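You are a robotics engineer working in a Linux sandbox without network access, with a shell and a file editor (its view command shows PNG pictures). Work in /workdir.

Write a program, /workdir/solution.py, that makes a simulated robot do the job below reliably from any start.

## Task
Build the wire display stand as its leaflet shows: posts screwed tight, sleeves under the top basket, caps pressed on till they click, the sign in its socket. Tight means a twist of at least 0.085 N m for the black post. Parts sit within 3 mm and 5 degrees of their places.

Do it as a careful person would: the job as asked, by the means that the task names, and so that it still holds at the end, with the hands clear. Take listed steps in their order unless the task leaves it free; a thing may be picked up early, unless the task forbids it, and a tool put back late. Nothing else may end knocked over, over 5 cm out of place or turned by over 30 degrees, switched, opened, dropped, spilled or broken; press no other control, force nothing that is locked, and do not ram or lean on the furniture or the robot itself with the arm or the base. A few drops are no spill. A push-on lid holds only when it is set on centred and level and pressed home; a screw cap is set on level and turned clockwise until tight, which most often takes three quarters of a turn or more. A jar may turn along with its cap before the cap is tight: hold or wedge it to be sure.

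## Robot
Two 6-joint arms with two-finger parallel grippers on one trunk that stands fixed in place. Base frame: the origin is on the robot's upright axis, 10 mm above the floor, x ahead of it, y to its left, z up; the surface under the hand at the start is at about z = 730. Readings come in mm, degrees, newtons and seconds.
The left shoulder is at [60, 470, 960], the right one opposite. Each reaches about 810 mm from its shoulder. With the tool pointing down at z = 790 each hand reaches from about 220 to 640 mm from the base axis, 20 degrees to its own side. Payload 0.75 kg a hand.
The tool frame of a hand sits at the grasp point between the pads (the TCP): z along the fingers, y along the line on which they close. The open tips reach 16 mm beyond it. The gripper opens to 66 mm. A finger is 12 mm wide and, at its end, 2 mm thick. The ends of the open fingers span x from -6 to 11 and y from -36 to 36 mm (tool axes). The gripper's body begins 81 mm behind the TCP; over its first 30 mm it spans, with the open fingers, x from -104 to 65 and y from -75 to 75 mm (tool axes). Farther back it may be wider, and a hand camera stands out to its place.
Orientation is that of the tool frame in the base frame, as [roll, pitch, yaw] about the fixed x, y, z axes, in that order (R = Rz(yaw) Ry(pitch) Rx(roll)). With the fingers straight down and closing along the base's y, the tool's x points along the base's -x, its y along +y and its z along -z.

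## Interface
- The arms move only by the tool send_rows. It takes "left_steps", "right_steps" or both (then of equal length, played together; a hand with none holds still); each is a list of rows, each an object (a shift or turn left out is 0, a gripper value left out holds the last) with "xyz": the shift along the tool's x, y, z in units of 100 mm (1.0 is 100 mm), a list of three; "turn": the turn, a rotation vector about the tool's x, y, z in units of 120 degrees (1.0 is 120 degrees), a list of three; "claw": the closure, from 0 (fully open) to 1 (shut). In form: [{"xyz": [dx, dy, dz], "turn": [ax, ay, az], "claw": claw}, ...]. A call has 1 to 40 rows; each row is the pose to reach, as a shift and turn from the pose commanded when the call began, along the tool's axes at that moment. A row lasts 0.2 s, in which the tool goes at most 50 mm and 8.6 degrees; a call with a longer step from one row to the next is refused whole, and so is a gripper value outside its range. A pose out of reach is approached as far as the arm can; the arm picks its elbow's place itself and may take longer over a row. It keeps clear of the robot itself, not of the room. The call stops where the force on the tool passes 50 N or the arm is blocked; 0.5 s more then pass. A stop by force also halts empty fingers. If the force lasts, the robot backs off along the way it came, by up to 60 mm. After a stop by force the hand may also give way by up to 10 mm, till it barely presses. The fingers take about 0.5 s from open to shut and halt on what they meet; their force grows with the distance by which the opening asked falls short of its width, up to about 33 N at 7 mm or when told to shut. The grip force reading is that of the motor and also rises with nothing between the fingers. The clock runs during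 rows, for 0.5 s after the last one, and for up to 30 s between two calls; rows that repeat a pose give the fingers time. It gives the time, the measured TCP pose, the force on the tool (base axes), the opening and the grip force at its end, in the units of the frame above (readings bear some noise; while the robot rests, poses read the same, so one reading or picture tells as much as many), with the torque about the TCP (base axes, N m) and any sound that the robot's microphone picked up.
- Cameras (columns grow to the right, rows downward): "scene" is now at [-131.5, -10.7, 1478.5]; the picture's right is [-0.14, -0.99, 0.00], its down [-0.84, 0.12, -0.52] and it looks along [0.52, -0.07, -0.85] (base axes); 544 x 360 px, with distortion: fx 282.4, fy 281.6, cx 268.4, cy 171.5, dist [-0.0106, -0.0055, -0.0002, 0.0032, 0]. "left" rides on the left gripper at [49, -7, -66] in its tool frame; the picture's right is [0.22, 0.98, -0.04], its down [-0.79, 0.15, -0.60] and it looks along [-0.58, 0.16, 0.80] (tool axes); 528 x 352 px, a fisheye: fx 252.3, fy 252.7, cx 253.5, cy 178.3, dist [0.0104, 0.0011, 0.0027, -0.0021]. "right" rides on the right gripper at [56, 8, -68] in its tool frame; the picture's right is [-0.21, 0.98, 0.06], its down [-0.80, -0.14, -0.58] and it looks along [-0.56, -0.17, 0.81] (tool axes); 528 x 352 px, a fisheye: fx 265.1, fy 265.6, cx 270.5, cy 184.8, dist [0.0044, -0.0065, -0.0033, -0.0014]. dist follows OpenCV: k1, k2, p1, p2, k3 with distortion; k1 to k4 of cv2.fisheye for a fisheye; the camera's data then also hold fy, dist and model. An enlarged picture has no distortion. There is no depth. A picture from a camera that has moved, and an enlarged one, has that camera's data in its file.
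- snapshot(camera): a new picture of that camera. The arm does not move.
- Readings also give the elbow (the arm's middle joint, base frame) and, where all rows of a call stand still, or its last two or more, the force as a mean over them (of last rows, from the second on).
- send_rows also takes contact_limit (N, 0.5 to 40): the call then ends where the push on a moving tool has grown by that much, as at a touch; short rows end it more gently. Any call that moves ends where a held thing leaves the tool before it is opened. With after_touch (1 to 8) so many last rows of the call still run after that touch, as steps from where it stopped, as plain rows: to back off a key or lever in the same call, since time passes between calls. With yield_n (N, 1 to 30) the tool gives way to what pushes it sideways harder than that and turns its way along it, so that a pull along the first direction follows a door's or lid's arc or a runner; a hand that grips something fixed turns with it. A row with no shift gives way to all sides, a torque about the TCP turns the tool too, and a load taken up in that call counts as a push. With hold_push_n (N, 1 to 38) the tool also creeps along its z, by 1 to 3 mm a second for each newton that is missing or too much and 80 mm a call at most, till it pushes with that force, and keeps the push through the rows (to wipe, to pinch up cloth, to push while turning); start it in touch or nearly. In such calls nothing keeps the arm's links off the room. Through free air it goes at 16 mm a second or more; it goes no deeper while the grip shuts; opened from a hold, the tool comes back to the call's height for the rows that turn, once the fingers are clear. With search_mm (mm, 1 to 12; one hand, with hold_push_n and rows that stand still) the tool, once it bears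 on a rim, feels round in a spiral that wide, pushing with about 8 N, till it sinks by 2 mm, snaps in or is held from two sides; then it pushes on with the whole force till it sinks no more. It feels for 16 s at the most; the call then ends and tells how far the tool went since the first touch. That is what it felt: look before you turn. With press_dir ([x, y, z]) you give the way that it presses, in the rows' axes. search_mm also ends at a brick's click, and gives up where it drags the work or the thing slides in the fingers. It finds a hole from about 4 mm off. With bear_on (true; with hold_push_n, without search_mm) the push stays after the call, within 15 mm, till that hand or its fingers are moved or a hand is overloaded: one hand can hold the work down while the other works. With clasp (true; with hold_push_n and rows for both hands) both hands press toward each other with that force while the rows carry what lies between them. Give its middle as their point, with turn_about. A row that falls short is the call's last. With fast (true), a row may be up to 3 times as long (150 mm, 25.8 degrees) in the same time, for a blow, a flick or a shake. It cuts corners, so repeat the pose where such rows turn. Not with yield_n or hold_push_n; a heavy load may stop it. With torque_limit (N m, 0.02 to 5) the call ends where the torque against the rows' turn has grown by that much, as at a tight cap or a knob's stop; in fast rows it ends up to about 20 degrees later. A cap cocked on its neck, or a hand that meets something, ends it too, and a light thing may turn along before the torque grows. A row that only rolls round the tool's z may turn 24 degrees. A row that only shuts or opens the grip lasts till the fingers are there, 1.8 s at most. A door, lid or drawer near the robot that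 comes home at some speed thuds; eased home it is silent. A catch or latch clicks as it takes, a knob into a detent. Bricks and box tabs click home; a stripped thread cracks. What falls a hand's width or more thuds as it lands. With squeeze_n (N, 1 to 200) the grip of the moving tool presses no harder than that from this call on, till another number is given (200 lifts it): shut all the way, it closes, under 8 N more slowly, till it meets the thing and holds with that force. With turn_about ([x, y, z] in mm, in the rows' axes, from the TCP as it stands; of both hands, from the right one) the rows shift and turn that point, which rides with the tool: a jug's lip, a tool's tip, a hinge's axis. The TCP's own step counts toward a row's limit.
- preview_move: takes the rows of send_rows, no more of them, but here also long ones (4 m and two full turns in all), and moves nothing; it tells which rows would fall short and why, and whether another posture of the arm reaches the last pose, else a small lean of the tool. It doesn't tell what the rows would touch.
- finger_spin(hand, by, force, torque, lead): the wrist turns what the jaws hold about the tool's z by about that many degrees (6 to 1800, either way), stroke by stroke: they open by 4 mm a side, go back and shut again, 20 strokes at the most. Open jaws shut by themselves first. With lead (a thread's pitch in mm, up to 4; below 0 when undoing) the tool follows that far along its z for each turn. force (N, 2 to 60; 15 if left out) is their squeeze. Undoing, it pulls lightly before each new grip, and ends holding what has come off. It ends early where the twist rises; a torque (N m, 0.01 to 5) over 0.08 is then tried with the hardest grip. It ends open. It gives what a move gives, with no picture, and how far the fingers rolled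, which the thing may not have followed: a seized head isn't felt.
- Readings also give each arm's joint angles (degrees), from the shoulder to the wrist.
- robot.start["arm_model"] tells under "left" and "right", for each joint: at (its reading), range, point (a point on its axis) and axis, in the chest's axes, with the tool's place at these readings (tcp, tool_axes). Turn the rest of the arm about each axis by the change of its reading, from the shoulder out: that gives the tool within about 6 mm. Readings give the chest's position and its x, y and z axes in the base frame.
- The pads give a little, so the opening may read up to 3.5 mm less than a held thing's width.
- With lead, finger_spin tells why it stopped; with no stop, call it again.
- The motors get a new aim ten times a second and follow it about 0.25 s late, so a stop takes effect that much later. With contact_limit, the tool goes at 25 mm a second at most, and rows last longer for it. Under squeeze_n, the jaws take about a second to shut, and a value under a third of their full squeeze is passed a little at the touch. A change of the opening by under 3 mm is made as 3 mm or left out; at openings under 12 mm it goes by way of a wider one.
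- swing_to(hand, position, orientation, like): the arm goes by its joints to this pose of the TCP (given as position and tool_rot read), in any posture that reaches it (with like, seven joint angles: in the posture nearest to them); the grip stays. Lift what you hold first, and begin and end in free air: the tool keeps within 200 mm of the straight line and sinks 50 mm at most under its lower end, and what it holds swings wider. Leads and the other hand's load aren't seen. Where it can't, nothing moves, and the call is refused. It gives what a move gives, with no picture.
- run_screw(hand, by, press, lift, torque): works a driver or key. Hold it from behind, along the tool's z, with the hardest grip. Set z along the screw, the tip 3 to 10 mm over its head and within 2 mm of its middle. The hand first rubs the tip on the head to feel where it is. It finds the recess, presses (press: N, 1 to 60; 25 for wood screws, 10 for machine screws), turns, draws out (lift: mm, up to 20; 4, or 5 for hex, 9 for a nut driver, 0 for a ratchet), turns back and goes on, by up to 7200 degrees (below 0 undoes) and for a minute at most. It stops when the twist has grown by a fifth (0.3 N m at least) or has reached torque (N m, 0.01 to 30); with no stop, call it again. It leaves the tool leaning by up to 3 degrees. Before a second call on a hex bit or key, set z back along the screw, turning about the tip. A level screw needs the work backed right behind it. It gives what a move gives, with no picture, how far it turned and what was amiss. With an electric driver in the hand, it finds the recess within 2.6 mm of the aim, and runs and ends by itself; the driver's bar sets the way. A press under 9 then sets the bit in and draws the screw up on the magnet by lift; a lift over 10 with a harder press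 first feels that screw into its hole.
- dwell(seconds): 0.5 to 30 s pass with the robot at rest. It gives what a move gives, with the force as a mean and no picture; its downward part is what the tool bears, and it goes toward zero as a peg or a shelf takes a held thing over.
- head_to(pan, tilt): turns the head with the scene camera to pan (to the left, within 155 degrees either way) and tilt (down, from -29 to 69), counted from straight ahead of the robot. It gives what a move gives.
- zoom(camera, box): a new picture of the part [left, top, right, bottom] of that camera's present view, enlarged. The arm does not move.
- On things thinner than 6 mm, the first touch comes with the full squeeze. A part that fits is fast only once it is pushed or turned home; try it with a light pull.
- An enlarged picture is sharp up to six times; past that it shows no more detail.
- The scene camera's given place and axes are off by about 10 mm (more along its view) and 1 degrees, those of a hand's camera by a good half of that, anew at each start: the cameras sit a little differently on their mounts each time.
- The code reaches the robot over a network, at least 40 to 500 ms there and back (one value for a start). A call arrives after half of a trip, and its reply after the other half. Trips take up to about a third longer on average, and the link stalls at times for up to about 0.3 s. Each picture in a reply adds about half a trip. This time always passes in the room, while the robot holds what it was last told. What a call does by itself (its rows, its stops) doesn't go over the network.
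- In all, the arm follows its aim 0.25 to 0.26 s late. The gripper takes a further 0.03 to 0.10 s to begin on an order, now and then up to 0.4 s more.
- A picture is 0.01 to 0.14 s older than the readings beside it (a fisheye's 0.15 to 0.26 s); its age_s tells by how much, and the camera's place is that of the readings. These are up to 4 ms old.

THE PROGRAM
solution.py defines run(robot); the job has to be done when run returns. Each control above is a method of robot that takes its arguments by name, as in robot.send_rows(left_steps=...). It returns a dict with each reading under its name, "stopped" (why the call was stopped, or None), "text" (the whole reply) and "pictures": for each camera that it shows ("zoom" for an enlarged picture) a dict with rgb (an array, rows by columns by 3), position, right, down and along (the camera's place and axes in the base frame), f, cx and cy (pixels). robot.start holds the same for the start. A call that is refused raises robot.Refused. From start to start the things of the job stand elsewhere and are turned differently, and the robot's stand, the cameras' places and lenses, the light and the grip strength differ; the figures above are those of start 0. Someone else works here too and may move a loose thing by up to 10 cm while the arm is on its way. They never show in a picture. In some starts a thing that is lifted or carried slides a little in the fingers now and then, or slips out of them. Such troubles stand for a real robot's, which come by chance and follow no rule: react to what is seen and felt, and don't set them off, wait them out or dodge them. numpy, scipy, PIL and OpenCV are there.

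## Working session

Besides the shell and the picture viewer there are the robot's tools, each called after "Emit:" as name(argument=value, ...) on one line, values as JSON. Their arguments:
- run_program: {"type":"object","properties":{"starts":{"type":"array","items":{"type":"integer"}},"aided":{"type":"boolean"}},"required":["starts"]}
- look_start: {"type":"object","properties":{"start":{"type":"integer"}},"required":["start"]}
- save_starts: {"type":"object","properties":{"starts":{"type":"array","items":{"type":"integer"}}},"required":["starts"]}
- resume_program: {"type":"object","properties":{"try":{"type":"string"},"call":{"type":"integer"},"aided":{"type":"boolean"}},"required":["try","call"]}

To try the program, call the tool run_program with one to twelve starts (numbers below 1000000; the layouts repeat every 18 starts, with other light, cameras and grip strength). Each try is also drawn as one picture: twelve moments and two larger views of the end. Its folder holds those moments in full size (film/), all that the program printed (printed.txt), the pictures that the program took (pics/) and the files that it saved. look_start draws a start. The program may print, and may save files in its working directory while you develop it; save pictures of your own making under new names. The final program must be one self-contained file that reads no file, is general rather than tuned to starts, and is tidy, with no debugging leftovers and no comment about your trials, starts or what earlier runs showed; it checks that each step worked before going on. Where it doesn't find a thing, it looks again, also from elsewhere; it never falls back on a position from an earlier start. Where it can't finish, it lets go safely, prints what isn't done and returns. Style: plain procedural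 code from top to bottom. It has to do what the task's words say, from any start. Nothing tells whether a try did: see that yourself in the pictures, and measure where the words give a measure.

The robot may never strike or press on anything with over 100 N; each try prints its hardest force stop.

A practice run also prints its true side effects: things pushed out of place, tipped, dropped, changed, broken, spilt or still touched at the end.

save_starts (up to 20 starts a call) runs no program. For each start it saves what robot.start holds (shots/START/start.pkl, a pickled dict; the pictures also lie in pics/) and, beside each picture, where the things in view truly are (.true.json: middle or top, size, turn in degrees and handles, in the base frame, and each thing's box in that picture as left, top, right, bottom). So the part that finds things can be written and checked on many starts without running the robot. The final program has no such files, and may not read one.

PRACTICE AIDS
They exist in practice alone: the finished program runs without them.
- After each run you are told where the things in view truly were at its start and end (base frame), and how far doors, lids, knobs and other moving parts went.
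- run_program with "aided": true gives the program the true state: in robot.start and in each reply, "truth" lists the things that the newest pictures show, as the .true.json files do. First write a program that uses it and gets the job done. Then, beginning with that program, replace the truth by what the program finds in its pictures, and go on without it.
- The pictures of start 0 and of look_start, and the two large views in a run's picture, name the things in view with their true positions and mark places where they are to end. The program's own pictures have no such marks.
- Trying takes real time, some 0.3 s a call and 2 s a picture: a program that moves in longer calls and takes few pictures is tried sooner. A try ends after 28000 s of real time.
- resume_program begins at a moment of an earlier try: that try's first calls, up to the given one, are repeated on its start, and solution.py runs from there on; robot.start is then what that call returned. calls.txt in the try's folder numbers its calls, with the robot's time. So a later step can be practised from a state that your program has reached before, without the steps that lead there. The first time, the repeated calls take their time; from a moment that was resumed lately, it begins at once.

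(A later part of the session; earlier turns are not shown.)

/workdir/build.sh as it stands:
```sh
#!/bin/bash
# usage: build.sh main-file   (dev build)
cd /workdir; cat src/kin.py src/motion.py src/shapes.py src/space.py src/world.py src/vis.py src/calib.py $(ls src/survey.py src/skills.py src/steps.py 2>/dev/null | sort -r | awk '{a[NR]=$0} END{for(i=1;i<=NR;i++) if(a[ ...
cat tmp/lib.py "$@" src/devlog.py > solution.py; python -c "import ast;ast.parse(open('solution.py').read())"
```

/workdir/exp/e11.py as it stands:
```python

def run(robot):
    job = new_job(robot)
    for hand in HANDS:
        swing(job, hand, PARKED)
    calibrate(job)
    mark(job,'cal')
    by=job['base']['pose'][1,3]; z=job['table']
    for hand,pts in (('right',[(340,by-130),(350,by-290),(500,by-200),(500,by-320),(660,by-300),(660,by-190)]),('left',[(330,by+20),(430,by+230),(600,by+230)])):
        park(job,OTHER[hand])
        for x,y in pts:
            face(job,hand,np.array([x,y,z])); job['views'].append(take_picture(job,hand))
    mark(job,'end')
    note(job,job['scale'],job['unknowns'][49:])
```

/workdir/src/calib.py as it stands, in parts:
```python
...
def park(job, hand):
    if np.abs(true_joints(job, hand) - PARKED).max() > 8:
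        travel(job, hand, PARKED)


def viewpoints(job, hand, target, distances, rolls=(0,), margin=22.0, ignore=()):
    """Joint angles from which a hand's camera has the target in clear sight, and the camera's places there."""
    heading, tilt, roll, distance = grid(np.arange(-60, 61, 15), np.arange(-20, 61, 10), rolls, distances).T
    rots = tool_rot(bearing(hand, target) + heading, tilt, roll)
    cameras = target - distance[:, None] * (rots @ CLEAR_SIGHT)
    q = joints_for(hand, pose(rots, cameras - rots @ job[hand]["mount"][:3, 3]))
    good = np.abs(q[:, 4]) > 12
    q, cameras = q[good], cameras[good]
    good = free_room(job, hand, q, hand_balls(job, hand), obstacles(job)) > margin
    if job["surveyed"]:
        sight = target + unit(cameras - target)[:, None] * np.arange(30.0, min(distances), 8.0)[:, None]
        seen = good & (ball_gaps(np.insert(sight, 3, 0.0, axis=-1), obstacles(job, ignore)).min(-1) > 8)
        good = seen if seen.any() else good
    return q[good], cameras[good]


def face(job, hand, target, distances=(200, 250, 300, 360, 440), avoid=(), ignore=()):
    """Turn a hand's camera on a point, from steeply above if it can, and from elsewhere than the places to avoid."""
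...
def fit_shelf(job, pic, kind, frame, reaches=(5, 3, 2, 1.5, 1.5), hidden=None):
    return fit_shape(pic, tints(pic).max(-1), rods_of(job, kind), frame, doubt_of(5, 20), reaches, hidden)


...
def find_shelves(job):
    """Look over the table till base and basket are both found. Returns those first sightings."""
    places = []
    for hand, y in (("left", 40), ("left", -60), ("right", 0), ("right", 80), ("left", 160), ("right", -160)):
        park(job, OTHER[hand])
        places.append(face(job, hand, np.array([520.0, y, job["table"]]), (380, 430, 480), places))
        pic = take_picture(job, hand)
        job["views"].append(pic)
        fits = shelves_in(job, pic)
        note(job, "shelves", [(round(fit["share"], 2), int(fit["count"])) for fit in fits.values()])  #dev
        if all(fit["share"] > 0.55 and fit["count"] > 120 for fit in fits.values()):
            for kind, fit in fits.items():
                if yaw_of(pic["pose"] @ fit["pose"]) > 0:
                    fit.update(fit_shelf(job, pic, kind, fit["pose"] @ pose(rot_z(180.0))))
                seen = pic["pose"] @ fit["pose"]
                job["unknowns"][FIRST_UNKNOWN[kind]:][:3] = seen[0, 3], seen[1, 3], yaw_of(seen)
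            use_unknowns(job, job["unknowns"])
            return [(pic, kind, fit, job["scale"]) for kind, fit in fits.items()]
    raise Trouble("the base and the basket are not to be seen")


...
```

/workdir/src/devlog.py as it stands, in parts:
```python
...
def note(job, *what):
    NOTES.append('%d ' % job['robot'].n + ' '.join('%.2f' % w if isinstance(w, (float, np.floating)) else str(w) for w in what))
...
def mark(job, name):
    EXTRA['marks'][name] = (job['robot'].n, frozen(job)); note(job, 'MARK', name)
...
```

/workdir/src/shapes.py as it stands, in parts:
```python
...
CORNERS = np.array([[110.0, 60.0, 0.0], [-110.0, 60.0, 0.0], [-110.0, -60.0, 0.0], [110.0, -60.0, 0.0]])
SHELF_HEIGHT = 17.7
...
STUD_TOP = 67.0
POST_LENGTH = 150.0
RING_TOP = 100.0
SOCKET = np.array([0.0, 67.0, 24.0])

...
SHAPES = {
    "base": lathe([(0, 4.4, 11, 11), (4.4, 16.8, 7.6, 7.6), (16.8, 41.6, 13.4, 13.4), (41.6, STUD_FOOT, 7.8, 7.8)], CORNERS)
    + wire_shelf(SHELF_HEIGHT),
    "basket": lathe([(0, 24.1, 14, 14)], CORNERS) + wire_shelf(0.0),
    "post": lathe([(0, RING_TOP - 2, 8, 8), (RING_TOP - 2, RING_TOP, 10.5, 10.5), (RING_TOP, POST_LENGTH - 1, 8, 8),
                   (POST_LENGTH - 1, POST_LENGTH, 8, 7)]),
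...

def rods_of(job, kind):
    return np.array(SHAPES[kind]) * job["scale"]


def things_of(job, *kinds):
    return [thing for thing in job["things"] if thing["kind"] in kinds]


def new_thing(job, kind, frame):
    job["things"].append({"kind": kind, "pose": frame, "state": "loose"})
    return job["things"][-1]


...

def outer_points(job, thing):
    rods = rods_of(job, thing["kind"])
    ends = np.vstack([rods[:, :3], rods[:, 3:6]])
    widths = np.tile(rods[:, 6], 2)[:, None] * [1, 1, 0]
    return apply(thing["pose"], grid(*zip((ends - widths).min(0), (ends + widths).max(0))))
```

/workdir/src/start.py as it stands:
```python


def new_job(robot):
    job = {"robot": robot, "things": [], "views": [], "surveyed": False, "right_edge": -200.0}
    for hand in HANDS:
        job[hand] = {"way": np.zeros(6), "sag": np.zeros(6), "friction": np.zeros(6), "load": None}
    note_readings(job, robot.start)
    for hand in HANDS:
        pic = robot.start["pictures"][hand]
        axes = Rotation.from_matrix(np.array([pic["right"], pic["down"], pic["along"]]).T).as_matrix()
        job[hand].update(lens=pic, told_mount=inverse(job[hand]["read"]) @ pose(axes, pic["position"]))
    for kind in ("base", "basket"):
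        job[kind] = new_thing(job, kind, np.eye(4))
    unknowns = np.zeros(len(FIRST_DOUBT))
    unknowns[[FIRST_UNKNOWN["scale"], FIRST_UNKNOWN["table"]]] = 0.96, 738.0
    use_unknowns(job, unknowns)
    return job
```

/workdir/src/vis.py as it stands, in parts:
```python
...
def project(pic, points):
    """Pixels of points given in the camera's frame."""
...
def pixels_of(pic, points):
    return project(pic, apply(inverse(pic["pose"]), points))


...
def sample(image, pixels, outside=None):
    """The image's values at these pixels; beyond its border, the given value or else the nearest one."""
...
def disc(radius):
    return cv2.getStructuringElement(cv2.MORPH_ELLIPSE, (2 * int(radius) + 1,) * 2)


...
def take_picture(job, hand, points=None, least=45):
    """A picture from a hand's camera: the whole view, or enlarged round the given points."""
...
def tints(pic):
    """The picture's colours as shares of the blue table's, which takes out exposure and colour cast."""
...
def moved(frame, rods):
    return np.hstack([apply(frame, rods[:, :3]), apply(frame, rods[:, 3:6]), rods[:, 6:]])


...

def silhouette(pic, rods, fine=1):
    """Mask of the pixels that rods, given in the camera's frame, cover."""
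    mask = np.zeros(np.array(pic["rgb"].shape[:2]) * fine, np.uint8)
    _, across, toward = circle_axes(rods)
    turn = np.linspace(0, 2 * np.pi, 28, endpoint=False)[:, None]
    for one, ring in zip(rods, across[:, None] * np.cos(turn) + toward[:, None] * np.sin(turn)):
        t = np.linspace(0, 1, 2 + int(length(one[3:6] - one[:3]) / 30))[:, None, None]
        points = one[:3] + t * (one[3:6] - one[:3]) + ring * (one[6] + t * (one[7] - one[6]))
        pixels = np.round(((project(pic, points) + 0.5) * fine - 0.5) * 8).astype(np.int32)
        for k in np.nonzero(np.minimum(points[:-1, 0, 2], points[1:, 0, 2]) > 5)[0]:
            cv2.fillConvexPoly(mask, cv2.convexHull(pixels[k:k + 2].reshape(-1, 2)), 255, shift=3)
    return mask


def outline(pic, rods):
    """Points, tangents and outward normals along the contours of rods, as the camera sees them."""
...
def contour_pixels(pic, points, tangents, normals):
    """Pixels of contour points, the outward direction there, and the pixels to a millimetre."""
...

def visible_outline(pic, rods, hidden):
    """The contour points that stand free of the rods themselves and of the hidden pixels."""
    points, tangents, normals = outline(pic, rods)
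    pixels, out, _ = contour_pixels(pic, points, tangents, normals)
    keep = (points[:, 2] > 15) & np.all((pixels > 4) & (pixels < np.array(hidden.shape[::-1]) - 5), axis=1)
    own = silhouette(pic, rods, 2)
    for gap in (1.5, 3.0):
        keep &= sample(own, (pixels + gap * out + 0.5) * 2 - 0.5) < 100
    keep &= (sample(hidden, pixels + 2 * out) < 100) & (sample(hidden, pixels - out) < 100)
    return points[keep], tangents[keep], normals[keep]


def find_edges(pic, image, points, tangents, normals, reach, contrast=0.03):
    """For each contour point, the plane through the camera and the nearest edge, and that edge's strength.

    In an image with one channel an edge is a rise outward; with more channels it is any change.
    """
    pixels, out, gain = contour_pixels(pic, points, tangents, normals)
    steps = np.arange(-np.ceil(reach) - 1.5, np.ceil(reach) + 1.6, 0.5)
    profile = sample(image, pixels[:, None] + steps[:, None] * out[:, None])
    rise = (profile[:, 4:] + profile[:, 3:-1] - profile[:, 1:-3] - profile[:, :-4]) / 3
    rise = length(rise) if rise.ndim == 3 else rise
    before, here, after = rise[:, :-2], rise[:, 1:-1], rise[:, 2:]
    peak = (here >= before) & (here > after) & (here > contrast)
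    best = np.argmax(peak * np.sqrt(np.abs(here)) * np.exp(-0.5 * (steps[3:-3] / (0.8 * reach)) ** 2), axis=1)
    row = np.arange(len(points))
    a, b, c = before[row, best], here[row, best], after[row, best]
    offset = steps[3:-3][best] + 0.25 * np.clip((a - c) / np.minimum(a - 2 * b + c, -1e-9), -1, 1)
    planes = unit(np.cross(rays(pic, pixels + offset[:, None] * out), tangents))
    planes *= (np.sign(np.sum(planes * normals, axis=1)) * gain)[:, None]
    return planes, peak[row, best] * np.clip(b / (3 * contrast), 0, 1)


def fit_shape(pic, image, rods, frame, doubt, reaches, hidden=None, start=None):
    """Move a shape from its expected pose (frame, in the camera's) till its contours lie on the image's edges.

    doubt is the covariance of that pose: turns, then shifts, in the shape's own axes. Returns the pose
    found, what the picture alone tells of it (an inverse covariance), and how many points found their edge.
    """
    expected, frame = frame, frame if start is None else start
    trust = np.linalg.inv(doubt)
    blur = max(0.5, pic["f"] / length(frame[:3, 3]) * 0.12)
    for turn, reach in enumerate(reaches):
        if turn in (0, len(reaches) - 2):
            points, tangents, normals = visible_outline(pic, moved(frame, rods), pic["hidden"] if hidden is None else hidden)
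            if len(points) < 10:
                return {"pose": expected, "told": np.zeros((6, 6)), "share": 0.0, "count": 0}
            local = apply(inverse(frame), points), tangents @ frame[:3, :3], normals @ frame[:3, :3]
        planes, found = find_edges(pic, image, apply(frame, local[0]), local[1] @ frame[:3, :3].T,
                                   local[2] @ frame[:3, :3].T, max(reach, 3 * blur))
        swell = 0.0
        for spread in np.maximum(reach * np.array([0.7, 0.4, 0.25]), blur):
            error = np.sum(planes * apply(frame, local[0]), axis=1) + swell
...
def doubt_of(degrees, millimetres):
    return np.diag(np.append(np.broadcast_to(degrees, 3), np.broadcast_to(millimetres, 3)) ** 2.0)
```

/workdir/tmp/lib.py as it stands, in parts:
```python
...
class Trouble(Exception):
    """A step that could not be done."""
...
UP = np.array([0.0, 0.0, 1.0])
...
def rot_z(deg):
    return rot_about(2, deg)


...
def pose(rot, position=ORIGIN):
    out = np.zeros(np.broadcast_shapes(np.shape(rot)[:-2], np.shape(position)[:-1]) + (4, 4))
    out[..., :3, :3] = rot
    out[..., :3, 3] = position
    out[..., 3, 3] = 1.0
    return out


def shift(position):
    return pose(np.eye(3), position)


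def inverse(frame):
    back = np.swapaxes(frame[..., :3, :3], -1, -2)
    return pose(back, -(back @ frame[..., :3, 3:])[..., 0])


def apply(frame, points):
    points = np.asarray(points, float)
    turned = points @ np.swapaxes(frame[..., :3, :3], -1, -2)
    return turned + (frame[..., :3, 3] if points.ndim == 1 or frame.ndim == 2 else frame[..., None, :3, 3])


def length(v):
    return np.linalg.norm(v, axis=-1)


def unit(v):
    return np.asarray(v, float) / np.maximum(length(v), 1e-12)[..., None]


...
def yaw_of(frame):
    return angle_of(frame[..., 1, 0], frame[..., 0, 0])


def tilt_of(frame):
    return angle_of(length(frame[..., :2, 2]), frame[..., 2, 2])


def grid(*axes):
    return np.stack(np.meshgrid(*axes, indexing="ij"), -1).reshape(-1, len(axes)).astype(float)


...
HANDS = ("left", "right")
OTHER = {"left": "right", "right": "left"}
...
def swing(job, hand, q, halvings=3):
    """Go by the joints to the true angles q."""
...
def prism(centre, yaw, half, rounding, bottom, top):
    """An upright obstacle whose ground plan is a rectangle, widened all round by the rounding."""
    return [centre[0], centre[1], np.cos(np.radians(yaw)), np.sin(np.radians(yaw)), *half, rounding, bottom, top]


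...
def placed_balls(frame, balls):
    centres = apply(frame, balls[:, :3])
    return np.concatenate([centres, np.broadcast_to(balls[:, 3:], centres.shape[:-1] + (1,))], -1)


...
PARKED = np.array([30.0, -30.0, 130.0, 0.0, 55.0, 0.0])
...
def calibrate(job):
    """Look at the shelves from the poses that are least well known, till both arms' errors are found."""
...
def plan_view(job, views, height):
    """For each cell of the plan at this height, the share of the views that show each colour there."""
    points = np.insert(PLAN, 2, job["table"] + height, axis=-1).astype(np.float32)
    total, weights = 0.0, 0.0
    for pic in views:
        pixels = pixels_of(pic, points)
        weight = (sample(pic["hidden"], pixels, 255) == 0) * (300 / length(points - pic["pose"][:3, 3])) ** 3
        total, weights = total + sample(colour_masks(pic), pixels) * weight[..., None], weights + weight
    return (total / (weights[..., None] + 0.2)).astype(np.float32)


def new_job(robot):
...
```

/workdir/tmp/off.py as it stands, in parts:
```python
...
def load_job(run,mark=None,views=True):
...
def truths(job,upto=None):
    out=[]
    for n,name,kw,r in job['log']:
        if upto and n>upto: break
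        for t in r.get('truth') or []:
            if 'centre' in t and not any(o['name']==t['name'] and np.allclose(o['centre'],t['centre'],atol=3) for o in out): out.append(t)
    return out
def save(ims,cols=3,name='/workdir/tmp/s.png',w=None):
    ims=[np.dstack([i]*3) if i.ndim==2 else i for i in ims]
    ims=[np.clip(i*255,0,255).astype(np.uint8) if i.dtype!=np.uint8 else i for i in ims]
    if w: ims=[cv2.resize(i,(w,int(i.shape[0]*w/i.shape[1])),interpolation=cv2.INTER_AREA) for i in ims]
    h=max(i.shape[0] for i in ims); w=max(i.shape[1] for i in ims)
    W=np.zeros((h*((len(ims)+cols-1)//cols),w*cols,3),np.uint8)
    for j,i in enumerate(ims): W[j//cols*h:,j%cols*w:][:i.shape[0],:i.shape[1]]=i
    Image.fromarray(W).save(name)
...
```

View /workdir/tmp/s.png

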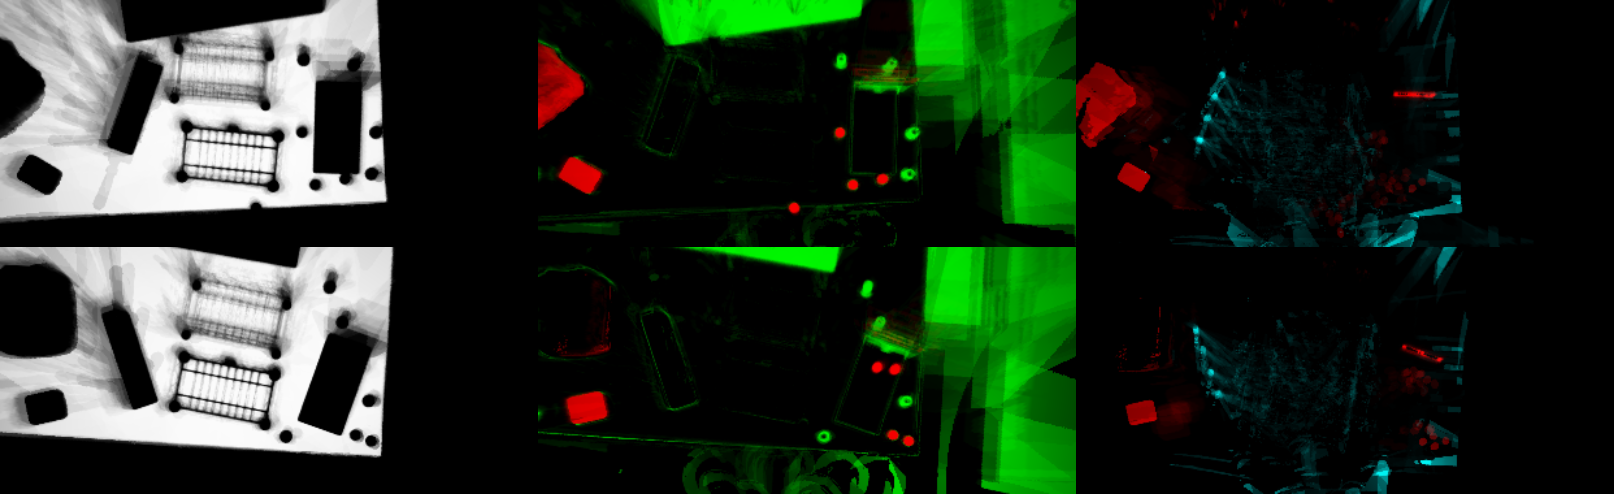

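```bash
cd /workdir && python - <<'E'
import re
s=open('src/shapes.py').read()
s=s.replace('''def rods_of(job, kind):
    return np.array(SHAPES[kind]) * job["scale"]
''','''def circle(radius, z):
    return rot_z(np.arange(0, 361, 15.0)) @ [radius, 0, z]


def sign_lines(side):
    plate = [(-TONGUE, PLATE_FOOT), (-50, PLATE_FOOT), (-50, SIGN_TOP), (50, SIGN_TOP), (50, PLATE_FOOT), (TONGUE, PLATE_FOOT)]
    tongue = [(-TONGUE, PLATE_FOOT), (-TONGUE, 0), (TONGUE, 0), (TONGUE, PLATE_FOOT)]
    return [(np.insert(np.array(line, float), 1, side * depth, axis=1), np.array([0, side, 0]))
            for line, depth in ((plate, 2.0), (tongue, 1.5), ([(-50, BAND_FOOT), (50, BAND_FOOT)], 2.0))]


# Edges on flat faces: a line of points, and the way that the face looks.
LINES = {"sleeve": [(circle(8.6, 26), UP)], "sign": sign_lines(1) + sign_lines(-1)}


def rods_of(job, kind):
    return np.array(SHAPES.get(kind, [])).reshape(-1, 8) * job["scale"]


def shape_of(job, kind):
    return rods_of(job, kind), [(line * job["scale"], facing) for line, facing in LINES.get(kind, [])]
''')
s=s.replace('''SOCKET = np''','''TONGUE = 11.0
PLATE_FOOT = 31.0
BAND_FOOT = 59.0
SIGN_TOP = 76.0
SOCKET = np''')
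s=s[:s.index('def outer_points')]+'''def outer_points(job, thing):
    """The corners of a box round a thing."""
    balls = thing_balls(job, thing["kind"])
    return apply(thing["pose"], grid(*zip((balls[:, :3] - balls[:, 3:]).min(0), (balls[:, :3] + balls[:, 3:]).max(0))))
'''
open('src/shapes.py','w').write(s)

s=open('src/vis.py').read()
s=s.replace('''def silhouette(pic, rods, fine=1):
    """Mask of the pixels that rods, given in the camera's frame, cover."""
    mask = np.zeros(np.array(pic["rgb"].shape[:2]) * fine, np.uint8)
    _, across''','''def silhouette(pic, shape, frame, fine=1):
    """Mask of the pixels that a shape covers at this pose in the camera's frame."""
    mask = np.zeros(np.array(pic["rgb"].shape[:2]) * fine, np.uint8)
    rods = moved(frame, shape[0])
    pieces = [apply(frame, np.linspace(line[:-1], line[1:], 5).reshape(-1, 3)) for line, _ in shape[1]]
    _, across''')
s=s.replace('''        pixels = np.round(((project(pic, points) + 0.5) * fine - 0.5) * 8).astype(np.int32)
        for k in np.nonzero(np.minimum(points[:-1, 0, 2], points[1:, 0, 2]) > 5)[0]:
            cv2.fillConvexPoly(mask, cv2.convexHull(pixels[k:k + 2].reshape(-1, 2)), 255, shift=3)
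    return mask
''','''        pieces += list(np.hstack([points[:-1], points[1:]]))
    for points in pieces:
        if points[:, 2].min() > 5:
            pixels = np.round(((project(pic, points) + 0.5) * fine - 0.5) * 8).astype(np.int32)
            cv2.fillConvexPoly(mask, cv2.convexHull(pixels), 255, shift=3)
    return mask
''')
a=s.index('def visible_outline'); b=s.index('def find_edges')
s=s[:a]+'''def visible_outline(pic, shape, frame, hidden):
    """The points of a shape's contour and of its faces' edges that are in view, with tangents and normals."""
    pieces = [np.zeros((3, 0, 3))]
    if len(shape[0]):
        contour = np.array(outline(pic, moved(frame, shape[0])))
        pixels, out, _ = contour_pixels(pic, *contour)
        own = silhouette(pic, shape, frame, 2)
        pieces.append(contour[:, np.all([sample(own, (pixels + gap * out) * 2 + 0.5) < 100 for gap in (1.5, 3.0)], axis=0)])
    for line, facing in shape[1]:
        line = apply(frame, line)
        for first, last in zip(line, line[1:]):
            if unit(first) @ frame[:3, :3] @ facing < -0.12:
                count = 1 + int(length(project(pic, last) - project(pic, first)) / 5)
                points = first + (last - first) * (np.arange(count)[:, None] + 0.5) / count
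                tangents = np.tile(unit(last - first), (count, 1))
                pieces.append(np.array([points, tangents, unit(np.cross(points, tangents))]))
    contour = np.concatenate(pieces, axis=1)
    pixels, out, _ = contour_pixels(pic, *contour)
    keep = (contour[0, :, 2] > 15) & np.all((pixels > 4) & (pixels < np.array(hidden.shape[::-1]) - 5), axis=1)
    return contour[:, keep & (sample(hidden, pixels + 2 * out) < 100) & (sample(hidden, pixels - out) < 100)]


'''+s[b:]
s=s.replace('def fit_shape(pic, image, rods, frame,','def fit_shape(pic, image, shape, frame,')
s=s.replace('visible_outline(pic, moved(frame, rods), pic["hidden"]','visible_outline(pic, shape, frame, pic["hidden"]')
open('src/vis.py','w').write(s)
s=open('src/calib.py').read()
s=s.replace('tints(pic).max(-1), rods_of(job, kind), frame, doubt_of(5, 20)','tints(pic).max(-1), shape_of(job, kind), frame, doubt_of(5, 20)')
s=s.replace('fit["share"] > 0.55 and','fit["share"] > 0.62 and')
open('src/calib.py','w').write(s)
s=open('src/start.py').read()
s=s.replace('"right_edge": -200.0}','"corner": shift([290.0, -200.0, 0.0])}')
open('src/start.py','w').write(s)
E
cat > src/world.py <<'E'


def thing_balls(job, kind):
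    """Balls that cover a thing, in its own frame."""
    if kind in ("base", "basket"):
        balls = grid(np.linspace(-110, 110, 9), np.linspace(-60, 60, 5), (12,), (14,))
        if kind == "base":
            balls = np.vstack([balls + [0, 0, SHELF_HEIGHT, 0], grid((-110, 110), (-60, 60), (11, 57), (11,))])
    elif kind == "sign":
        balls = np.vstack([grid(np.linspace(-42, 42, 6), (0,), (38, 53, 68), (8,)), grid((-5, 5), (0,), (6, 18), (6,))])
    else:
        balls = {"post": grid((0,), (0,), np.linspace(9, 141, 11), (9.5,)), "cap": np.array([[0, 0, 8, 12.0]]),
                 "sleeve": np.array([[0, 0, 9, 15.0], [0, 0, 17, 12.0]])}[kind]
    return balls * job["scale"]


def box_in(frame, centre, half, rounding, bottom, top):
    """A prism given in an upright frame."""
    return prism(apply(frame, [*centre[:2], 0]), yaw_of(frame), half, rounding, frame[2, 3] + bottom, frame[2, 3] + top)


def room_prisms(job):
    """The table, the robot's bench, the leaflet, and the higher table with its lamp beyond the table's right edge."""
    corner = shift(UP * job["table"]) @ job["corner"]
    return [prism((600, 0), 0, (2000, 2000), 0, 0, job["table"]),
            prism((-100, 0), 0, (310, 2000), 0, 0, 840),
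            prism((1290, 0), 0, (500, 2000), 0, 0, job["table"] + 300),
            box_in(corner, (450, -520), (500, 500), 0, 125, 165), box_in(corner, (490, -560), (500, 500), 0, -700, 165),
            box_in(corner, (570, -580), (500, 500), 0, 0, 700), box_in(corner, (540, -370), (500, 500), 0, 490, 700)]


def thing_prisms(job, kind, frame):
    if tilt_of(frame) > 20:
        return [prism(ball, 0, (0, 0), ball[3], ball[2] - ball[3], ball[2] + ball[3])
                for ball in placed_balls(frame, thing_balls(job, kind))]
    boxes = {"base": [(0, 0, 112, 62, 0, SHELF_HEIGHT, SHELF_HEIGHT + 24)] + [(x, y, 0, 0, 13, 0, STUD_TOP) for x, y, _ in CORNERS],
             "basket": [(0, 0, 112, 62, 0, 0, 24), (0, 66, 14, 6, 0, 0, 26)] + [(x, y, 0, 0, 14, 0, 24) for x, y, _ in CORNERS],
             "sign": [(0, 0, 50, 2, 0, PLATE_FOOT, SIGN_TOP), (0, 0, TONGUE, 2, 0, 0, PLATE_FOOT)],
             "post": [(0, 0, 0, 0, 10, 0, POST_LENGTH)], "sleeve": [(0, 0, 0, 0, 13, 0, 26)], "cap": [(0, 0, 0, 0, 11, 0, 16)]}
    return [box_in(frame, box[:2], box[2:4], *box[4:]) for box in np.array(boxes[kind]) * job["scale"]]


def obstacles(job, ignore=()):
    """All that stands in the arms' way. Till the table has been surveyed, the arms keep high above it."""
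    if not job["surveyed"]:
        return room_prisms(job) + [prism((740, 0), 0, (500, 2000), 0, 0, job["table"] + 165)]
    standing = [thing for thing in job["things"] if thing["state"] in ("loose", "fitted")
                and not any(thing is other for other in ignore)]
    return room_prisms(job) + job["clutter"] + [one for thing in standing for one in thing_prisms(job, thing["kind"], thing["pose"])]
E
cat > src/survey.py <<'E'


# ---------------------------------------------------------------- finding the parts

CELL = 3.0
PLAN = np.stack(np.meshgrid(np.arange(230, 800, CELL), np.arange(-620, 620, CELL), indexing="ij"), -1)
BLUE, GREY, RED, DARK = range(4)
WANTED = {"sign": 1, "post": 4, "sleeve": 4, "cap": 4}
BOARD_TOP = 4.0
HOLDER_TOP = 33.0


def colour_masks(pic):
    if "masks" not in pic:
        red, green, blue = np.moveaxis(np.log(tints(pic)), -1, 0)
        pic["masks"] = np.stack([(np.abs(red - blue) < 0.13) & (np.abs(green) < 0.5),
                                 (red - blue > 0.16) & (red - blue < 0.58) & (green > -0.45),
                                 (red - green > 0.62) & (red > -0.3), green < -0.8], -1).astype(np.float32)
    return pic["masks"]


def covered_by(job, pic, things):
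    """Mask of the pixels that the hand's fingers or these things take up."""
    mask = np.zeros_like(pic["hidden"])
    for thing in things:
        mask |= silhouette(pic, shape_of(job, thing["kind"]), inverse(pic["pose"]) @ thing["pose"])
    return pic["hidden"] | cv2.dilate(mask, disc(3 + pic["f"] / 300))


def plan_view(job, views, height, in_front=()):
    """For each cell of the plan at this height, the share of the views that show each colour there."""
    points = np.insert(PLAN, 2, job["table"] + height, axis=-1).astype(np.float32)
    total, weights = 0.0, 0.0
    for pic in views:
        pixels = pixels_of(pic, points)
        weight = (sample(covered_by(job, pic, in_front), pixels, 255) == 0) * (300 / length(points - pic["pose"][:3, 3])) ** 3
        total, weights = total + sample(colour_masks(pic), pixels) * weight[..., None], weights + weight
    return (total / (weights[..., None] + 0.1)).astype(np.float32)


def on_plan(layer, points):
    return sample(layer.astype(np.float32), (points[..., 1::-1] - PLAN[0, 0, ::-1]) / CELL, 0)


def blurred(layer, radius):
    kernel = disc(radius / CELL).astype(np.float32)
    return cv2.filter2D(layer.astype(np.float32), -1, kernel / kernel.sum())


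def patches(mask):
    labels, count = ndimage.label(mask)
    return sorted((labels == label + 1 for label in range(count)), key=np.sum, reverse=True)


def peaks(score, least, apart):
    """The places where a score is highest, best first."""
    found = []
    while score.max() > least and len(found) < 8:
        gaps = length(PLAN - PLAN[np.unravel_index(score.argmax(), score.shape)])
        weight = np.maximum(score - 0.7 * score.max(), 0) * (gaps < 10)
        found.append(np.tensordot(weight, PLAN, 2) / weight.sum())
        PEAKS.append(round(float(score.max()), 2))  #dev
        score = score * (gaps > apart)
    return found
PEAKS = []  #dev


def map_table(job, views):
    """Find the blue top, and its corner at the front on the right."""
    blue = ndimage.binary_opening(plan_view(job, views, 0)[..., BLUE] > 0.4)
    cells = PLAN[blue & patches(ndimage.binary_dilation(blue, iterations=2))[0]]
    hull = cv2.convexHull(cells.astype(np.float32))[:, 0]
    turns = rot_z(np.arange(-10, 10.1, 0.25))[:, :2, :2]
    turn = turns[np.argmax(((hull - cells.mean(0)) @ turns).min(1) @ [2, 1])]
    job["corner"] = pose(rot_z(yaw_of(turn)), np.append(turn @ (hull @ turn).min(0), 0))
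    job["inland"] = ((PLAN - job["corner"][:2, 3]) @ turn).min(-1)


def find_signs(job, views):
    band = plan_view(job, views, BOARD_TOP + (BAND_FOOT + SIGN_TOP) / 2 * job["scale"])[..., RED] * (job["inland"] > -30)
    cells, yaws = PLAN[band > 0.15], np.arange(-180, 0, 3.0)
    if not len(cells):
        return []
    frames = pose(rot_z(yaws), np.insert(cells, 2, job["table"] + BOARD_TOP, axis=1)[:, None])
    along, aside = (on_plan(band, apply(frames, grid(np.linspace(-45, 45, 16), ys, (0,)) * job["scale"])).mean(-1)
                    for ys in ((-1.5, 1.5), (-16, 16)))
    score = along - 2 * aside
    PEAKS.append(round(float(score.max()), 2))  #dev
    return [frames[np.unravel_index(score.argmax(), score.shape)]] if score.max() > 0.15 else []


def find_posts(job, views):
    dark = [plan_view(job, views, BOARD_TOP + height * job["scale"])[..., DARK] for height in (RING_TOP, POST_LENGTH - 5)]
    score = blurred(np.minimum(*dark), 4) - 0.7 * blurred(dark[1], 24) - blurred(plan_view(job, views, HOLDER_TOP)[..., BLUE], 18)
    return [shift([*place, job["table"] + BOARD_TOP]) for place in peaks(score * (job["inland"] > 15), 0.25, 35)]


def find_small_parts(job, views, kind):
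    colour, height = {"cap": (RED, 10), "sleeve": (GREY, 11)}[kind]
    layer = plan_view(job, views, height, things_of(job, "sign"))
    blob = blurred(layer[..., colour], 10)
    score = blob - 1.5 * ndimage.grey_opening(blob, footprint=disc(24 / CELL)) - blurred(layer[..., BLUE], 7)
    return [shift([*place, job["table"] + BOARD_TOP / 2]) for place in peaks(score * (job["inland"] > -8), 0.3, 24)]


def find_kind(job, views, kind):
    if kind in ("sleeve", "cap"):
        return find_small_parts(job, views, kind)
    return {"sign": find_signs, "post": find_posts}[kind](job, views)


def map_clutter(job, views):
    """Make obstacles of all else on the table: the posts' holder, the board with the sign's blocks, the leaflet."""
    ground = plan_view(job, views, 0)
    taken = (ground[..., BLUE] < 0.08) & (job["inland"] > 0)
    job["clutter"] = [box_in(sign["pose"], (0, 0), (32, 11), 0, -4, 17) for sign in things_of(job, "sign")]
    for patch in patches(ndimage.binary_opening(taken, disc(20 / CELL))):
        centre, size, yaw = cv2.minAreaRect(PLAN[patch].astype(np.float32))
        kinds = [thing["kind"] for thing in job["things"] if on_plan(patch, thing["pose"][:3, 3]) > 0.5]
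        top = HOLDER_TOP if "post" in kinds else BOARD_TOP if "sign" in kinds else 120 if centre[0] > 720 else 70
        job["clutter"].append(prism(centre, yaw, np.array(size) / 2 + CELL, 0, 0, job["table"] + top))


def look_over(job, places, cameras):
    """Take a whole picture of each place on the table, with the nearer hand and from a new side."""
    views = []
    for hand in ("right", "left"):
        for place in places:
            if (place[1] > job["middle"]) == (hand == "left"):
                park(job, OTHER[hand])
                cameras.append(face(job, hand, np.append(place, job["table"]), avoid=cameras[len(views)::len(places)]))
                views.append(take_picture(job, hand))
    return views


def survey(job):
    """Find all the parts, and the side of the basket on which its socket sits."""
    job["middle"] = job["base"]["pose"][1, 3]
    views, cameras = job.pop("views"), []
    map_table(job, views)
    edge = job["corner"][1, 3]
    places = np.vstack([grid((350, 520, 680), (edge + 60, edge + 200)), grid((420, 600), (job["middle"] + 150, job["middle"] + 260))])
    for _ in range(3):
        views += look_over(job, places, cameras)
        map_table(job, views)
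        if read_views(job, views):
            job["surveyed"] = True
            return
    raise Trouble("not all the parts are to be seen")


def read_views(job, views):
    del job["things"][2:]
    for kind, count in WANTED.items():
        PEAKS.clear()  #dev
        for frame in find_kind(job, views, kind)[:count]:
            new_thing(job, kind, frame)
        note(job, "found", kind, PEAKS)  #dev
    map_clutter(job, views)
    sides = job["basket"]["pose"] @ pose(rot_z(np.array([0.0, 180.0])))
    dark = blurred(plan_view(job, views, 20)[..., DARK], 4)
    darkness = on_plan(dark, apply(sides, (SOCKET + grid((-8, 0, 8), (2,), (0,))) * job["scale"])).mean(-1)
    note(job, "socket", darkness)  #dev
    job["basket"]["pose"] = sides[np.argmax(darkness)]
    return len(job["things"]) == 2 + sum(WANTED.values())
E
./build.sh exp/e11.py; cat >> tmp/off.py <<'E'
NAMES={'base':'stand base','basket':'top basket','sign':'price sign','post':'black post','sleeve':'tapered sleeve','cap':'post cap'}
def check(job,T):
    o={}
    for t in job['things']:
        c=np.array([u['centre'][:2] for u in T if u['name']==NAMES[t['kind']]]); d=t['pose'][:2,3]-c; o.setdefault(t['kind'],[]).append(d[np.argmin(length(d))])
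    return ' '.join('%s%s'%(k,np.round(length(np.array(v))).astype(int)) for k,v in o.items())
def draw_plan(job,k=0.55,extra=()):
    W,H=int(1100*k),int(540*k); im=np.full((H,W,3),255,np.uint8)
    px=lambda p:(int((520-p[1])*k),int((790-p[0])*k))
    for sy in (470,-470): cv2.circle(im,px((60,sy)),int(568*k),(0,200,0),1)
    cv2.polylines(im,[np.array([px(apply(job['corner'],p)) for p in ([600,0,0],[0,0,0],[0,1200,0])])],False,(0,0,255),1)
    def dp(p,col):
        cx,cy,c,s,hx,hy,r,b,t=p
        if hx==0: cv2.circle(im,px((cx,cy)),int(r*k),col,-1)
        else: cv2.polylines(im,[np.array([px((cx+c*hx*a-s*hy*b,cy+s*hx*a+c*hy*b)) for a,b in ((1,1),(1,-1),(-1,-1),(-1,1))])],True,col,1)
    for p in job['clutter']: dp(p,(220,140,0))
    for t in job['things']:
        for p in thing_prisms(job,t['kind'],t['pose']): dp(p,{'cap':(255,0,0),'sleeve':(150,150,150),'sign':(255,0,0),'basket':(200,0,200)}.get(t['kind'],(0,0,0)))
    for kind,fr,col in extra:
        for p in thing_prisms(job,kind,fr): dp(p,col)
    cv2.rectangle(im,(0,0),(W-1,H-1),(0,0,0),1)
    return im
E
cat > tmp/t2.py <<'E'
from off import *
ims=[]
for run in sys.argv[1:]:
    job=load_job(run); t=time.time(); V=job['views']
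    map_table(job,V); print(read_views(job,V),time.time()-t,job['corner'][:2,3],yaw_of(job['corner']),check(job,truths(job)))
    ims.append(draw_plan(job))
save(ims)
E
python tmp/t2.py 020_start0 020_start1
```

```text
found sign [0.65]
found post [0.76, 0.68, 0.59, 0.58]
found sleeve [0.92, 0.91, 0.86, 0.85, 0.5, 0.31]
found cap [0.98, 0.98, 0.98, 0.97]
socket [0.85 0.08]
True 2.8600099086761475 [ 329.92 -272.48] 2.5 base[4] basket[3] sign[3] post[1 1 1 3] sleeve[6 4 7 7] cap[4 3 4 3]
found sign [0.39]
found post [0.64, 0.64, 0.62, 0.46]
found sleeve [0.9, 0.86, 0.84, 0.73, 0.71, 0.6, 0.53, 0.38]
found cap [0.98, 0.98, 0.97, 0.96, 0.32]
socket [0.74 0.06]
True 2.6681742668151855 [ 311.81 -258.28] -3.7499999999999996 base[4] basket[5] sign[2] post[3 4 5 5] sleeve[3 6 6 3] cap[3 4 5 4]
```

View /workdir/tmp/s.png

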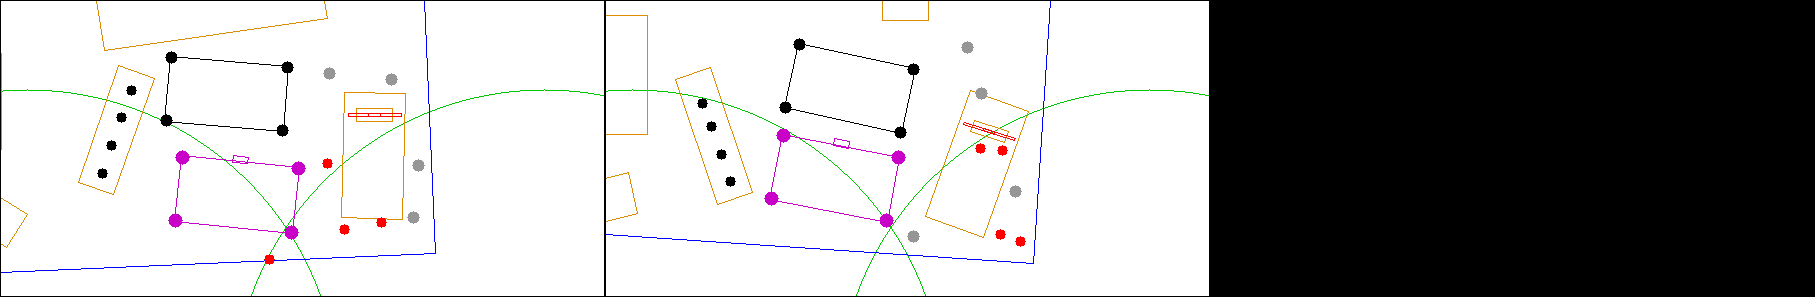

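```bash
cd /workdir && python - <<'E'
s=open('src/survey.py').read()
s=s.replace('np.arange(230, 800, CELL)','np.arange(240, 870, CELL)')
s=s.replace('''    found = []
    while score.max()''','''    found, score = [], score * (PLAN[..., 0] < 790)
    while score.max()''')
open('src/survey.py','w').write(s)
E
cat > exp/e12.py <<'E'

def run(robot):
    job = new_job(robot)
    for hand in HANDS:
        swing(job, hand, PARKED)
    calibrate(job)
    mark(job,'cal')
    survey(job)
    mark(job,'survey')
    note(job,job['scale'],job['unknowns'][49:])
    post=min(things_of(job,'post'),key=lambda t:t['pose'][0,3]); cams=[]
    for k in range(2):
        cams.append(face(job,'left',apply(post['pose'],[0,0,110]),(150,180,220),cams,[post])); take_picture(job,'left',outer_points(job,post)); note(job,'zoom post')
    park(job,'left')
    for kind in ('sleeve','cap','sign','basket'):
        t=min(things_of(job,kind),key=lambda t:length(t['pose'][:2,3]-[450,job['middle']-200])); cams=[]
        pts=outer_points(job,t) if kind!='basket' else apply(t['pose'],SOCKET[None]*job['scale'])
        for k in range(2):
            cams.append(face(job,'right',pts.mean(0),(150,180,220,260),cams,[t])); take_picture(job,'right',pts); note(job,'zoom',kind)
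    mark(job,'end')
E
./build.sh exp/e12.py; python tmp/t2.py 020_start1
```

```text
found sign [0.4]
found post [0.66, 0.65, 0.62, 0.46]
found sleeve [0.93, 0.92, 0.84, 0.73, 0.37, 0.33, 0.32, 0.3]
found cap [0.98, 0.98, 0.97, 0.96, 0.35]
socket [0.74 0.07]
True 2.7425873279571533 [ 311.6  -258.79] -3.7499999999999996 base[4] basket[5] sign[2] post[4 4 5 5] sleeve[5 3 6 5] cap[4 3 5 5]
```

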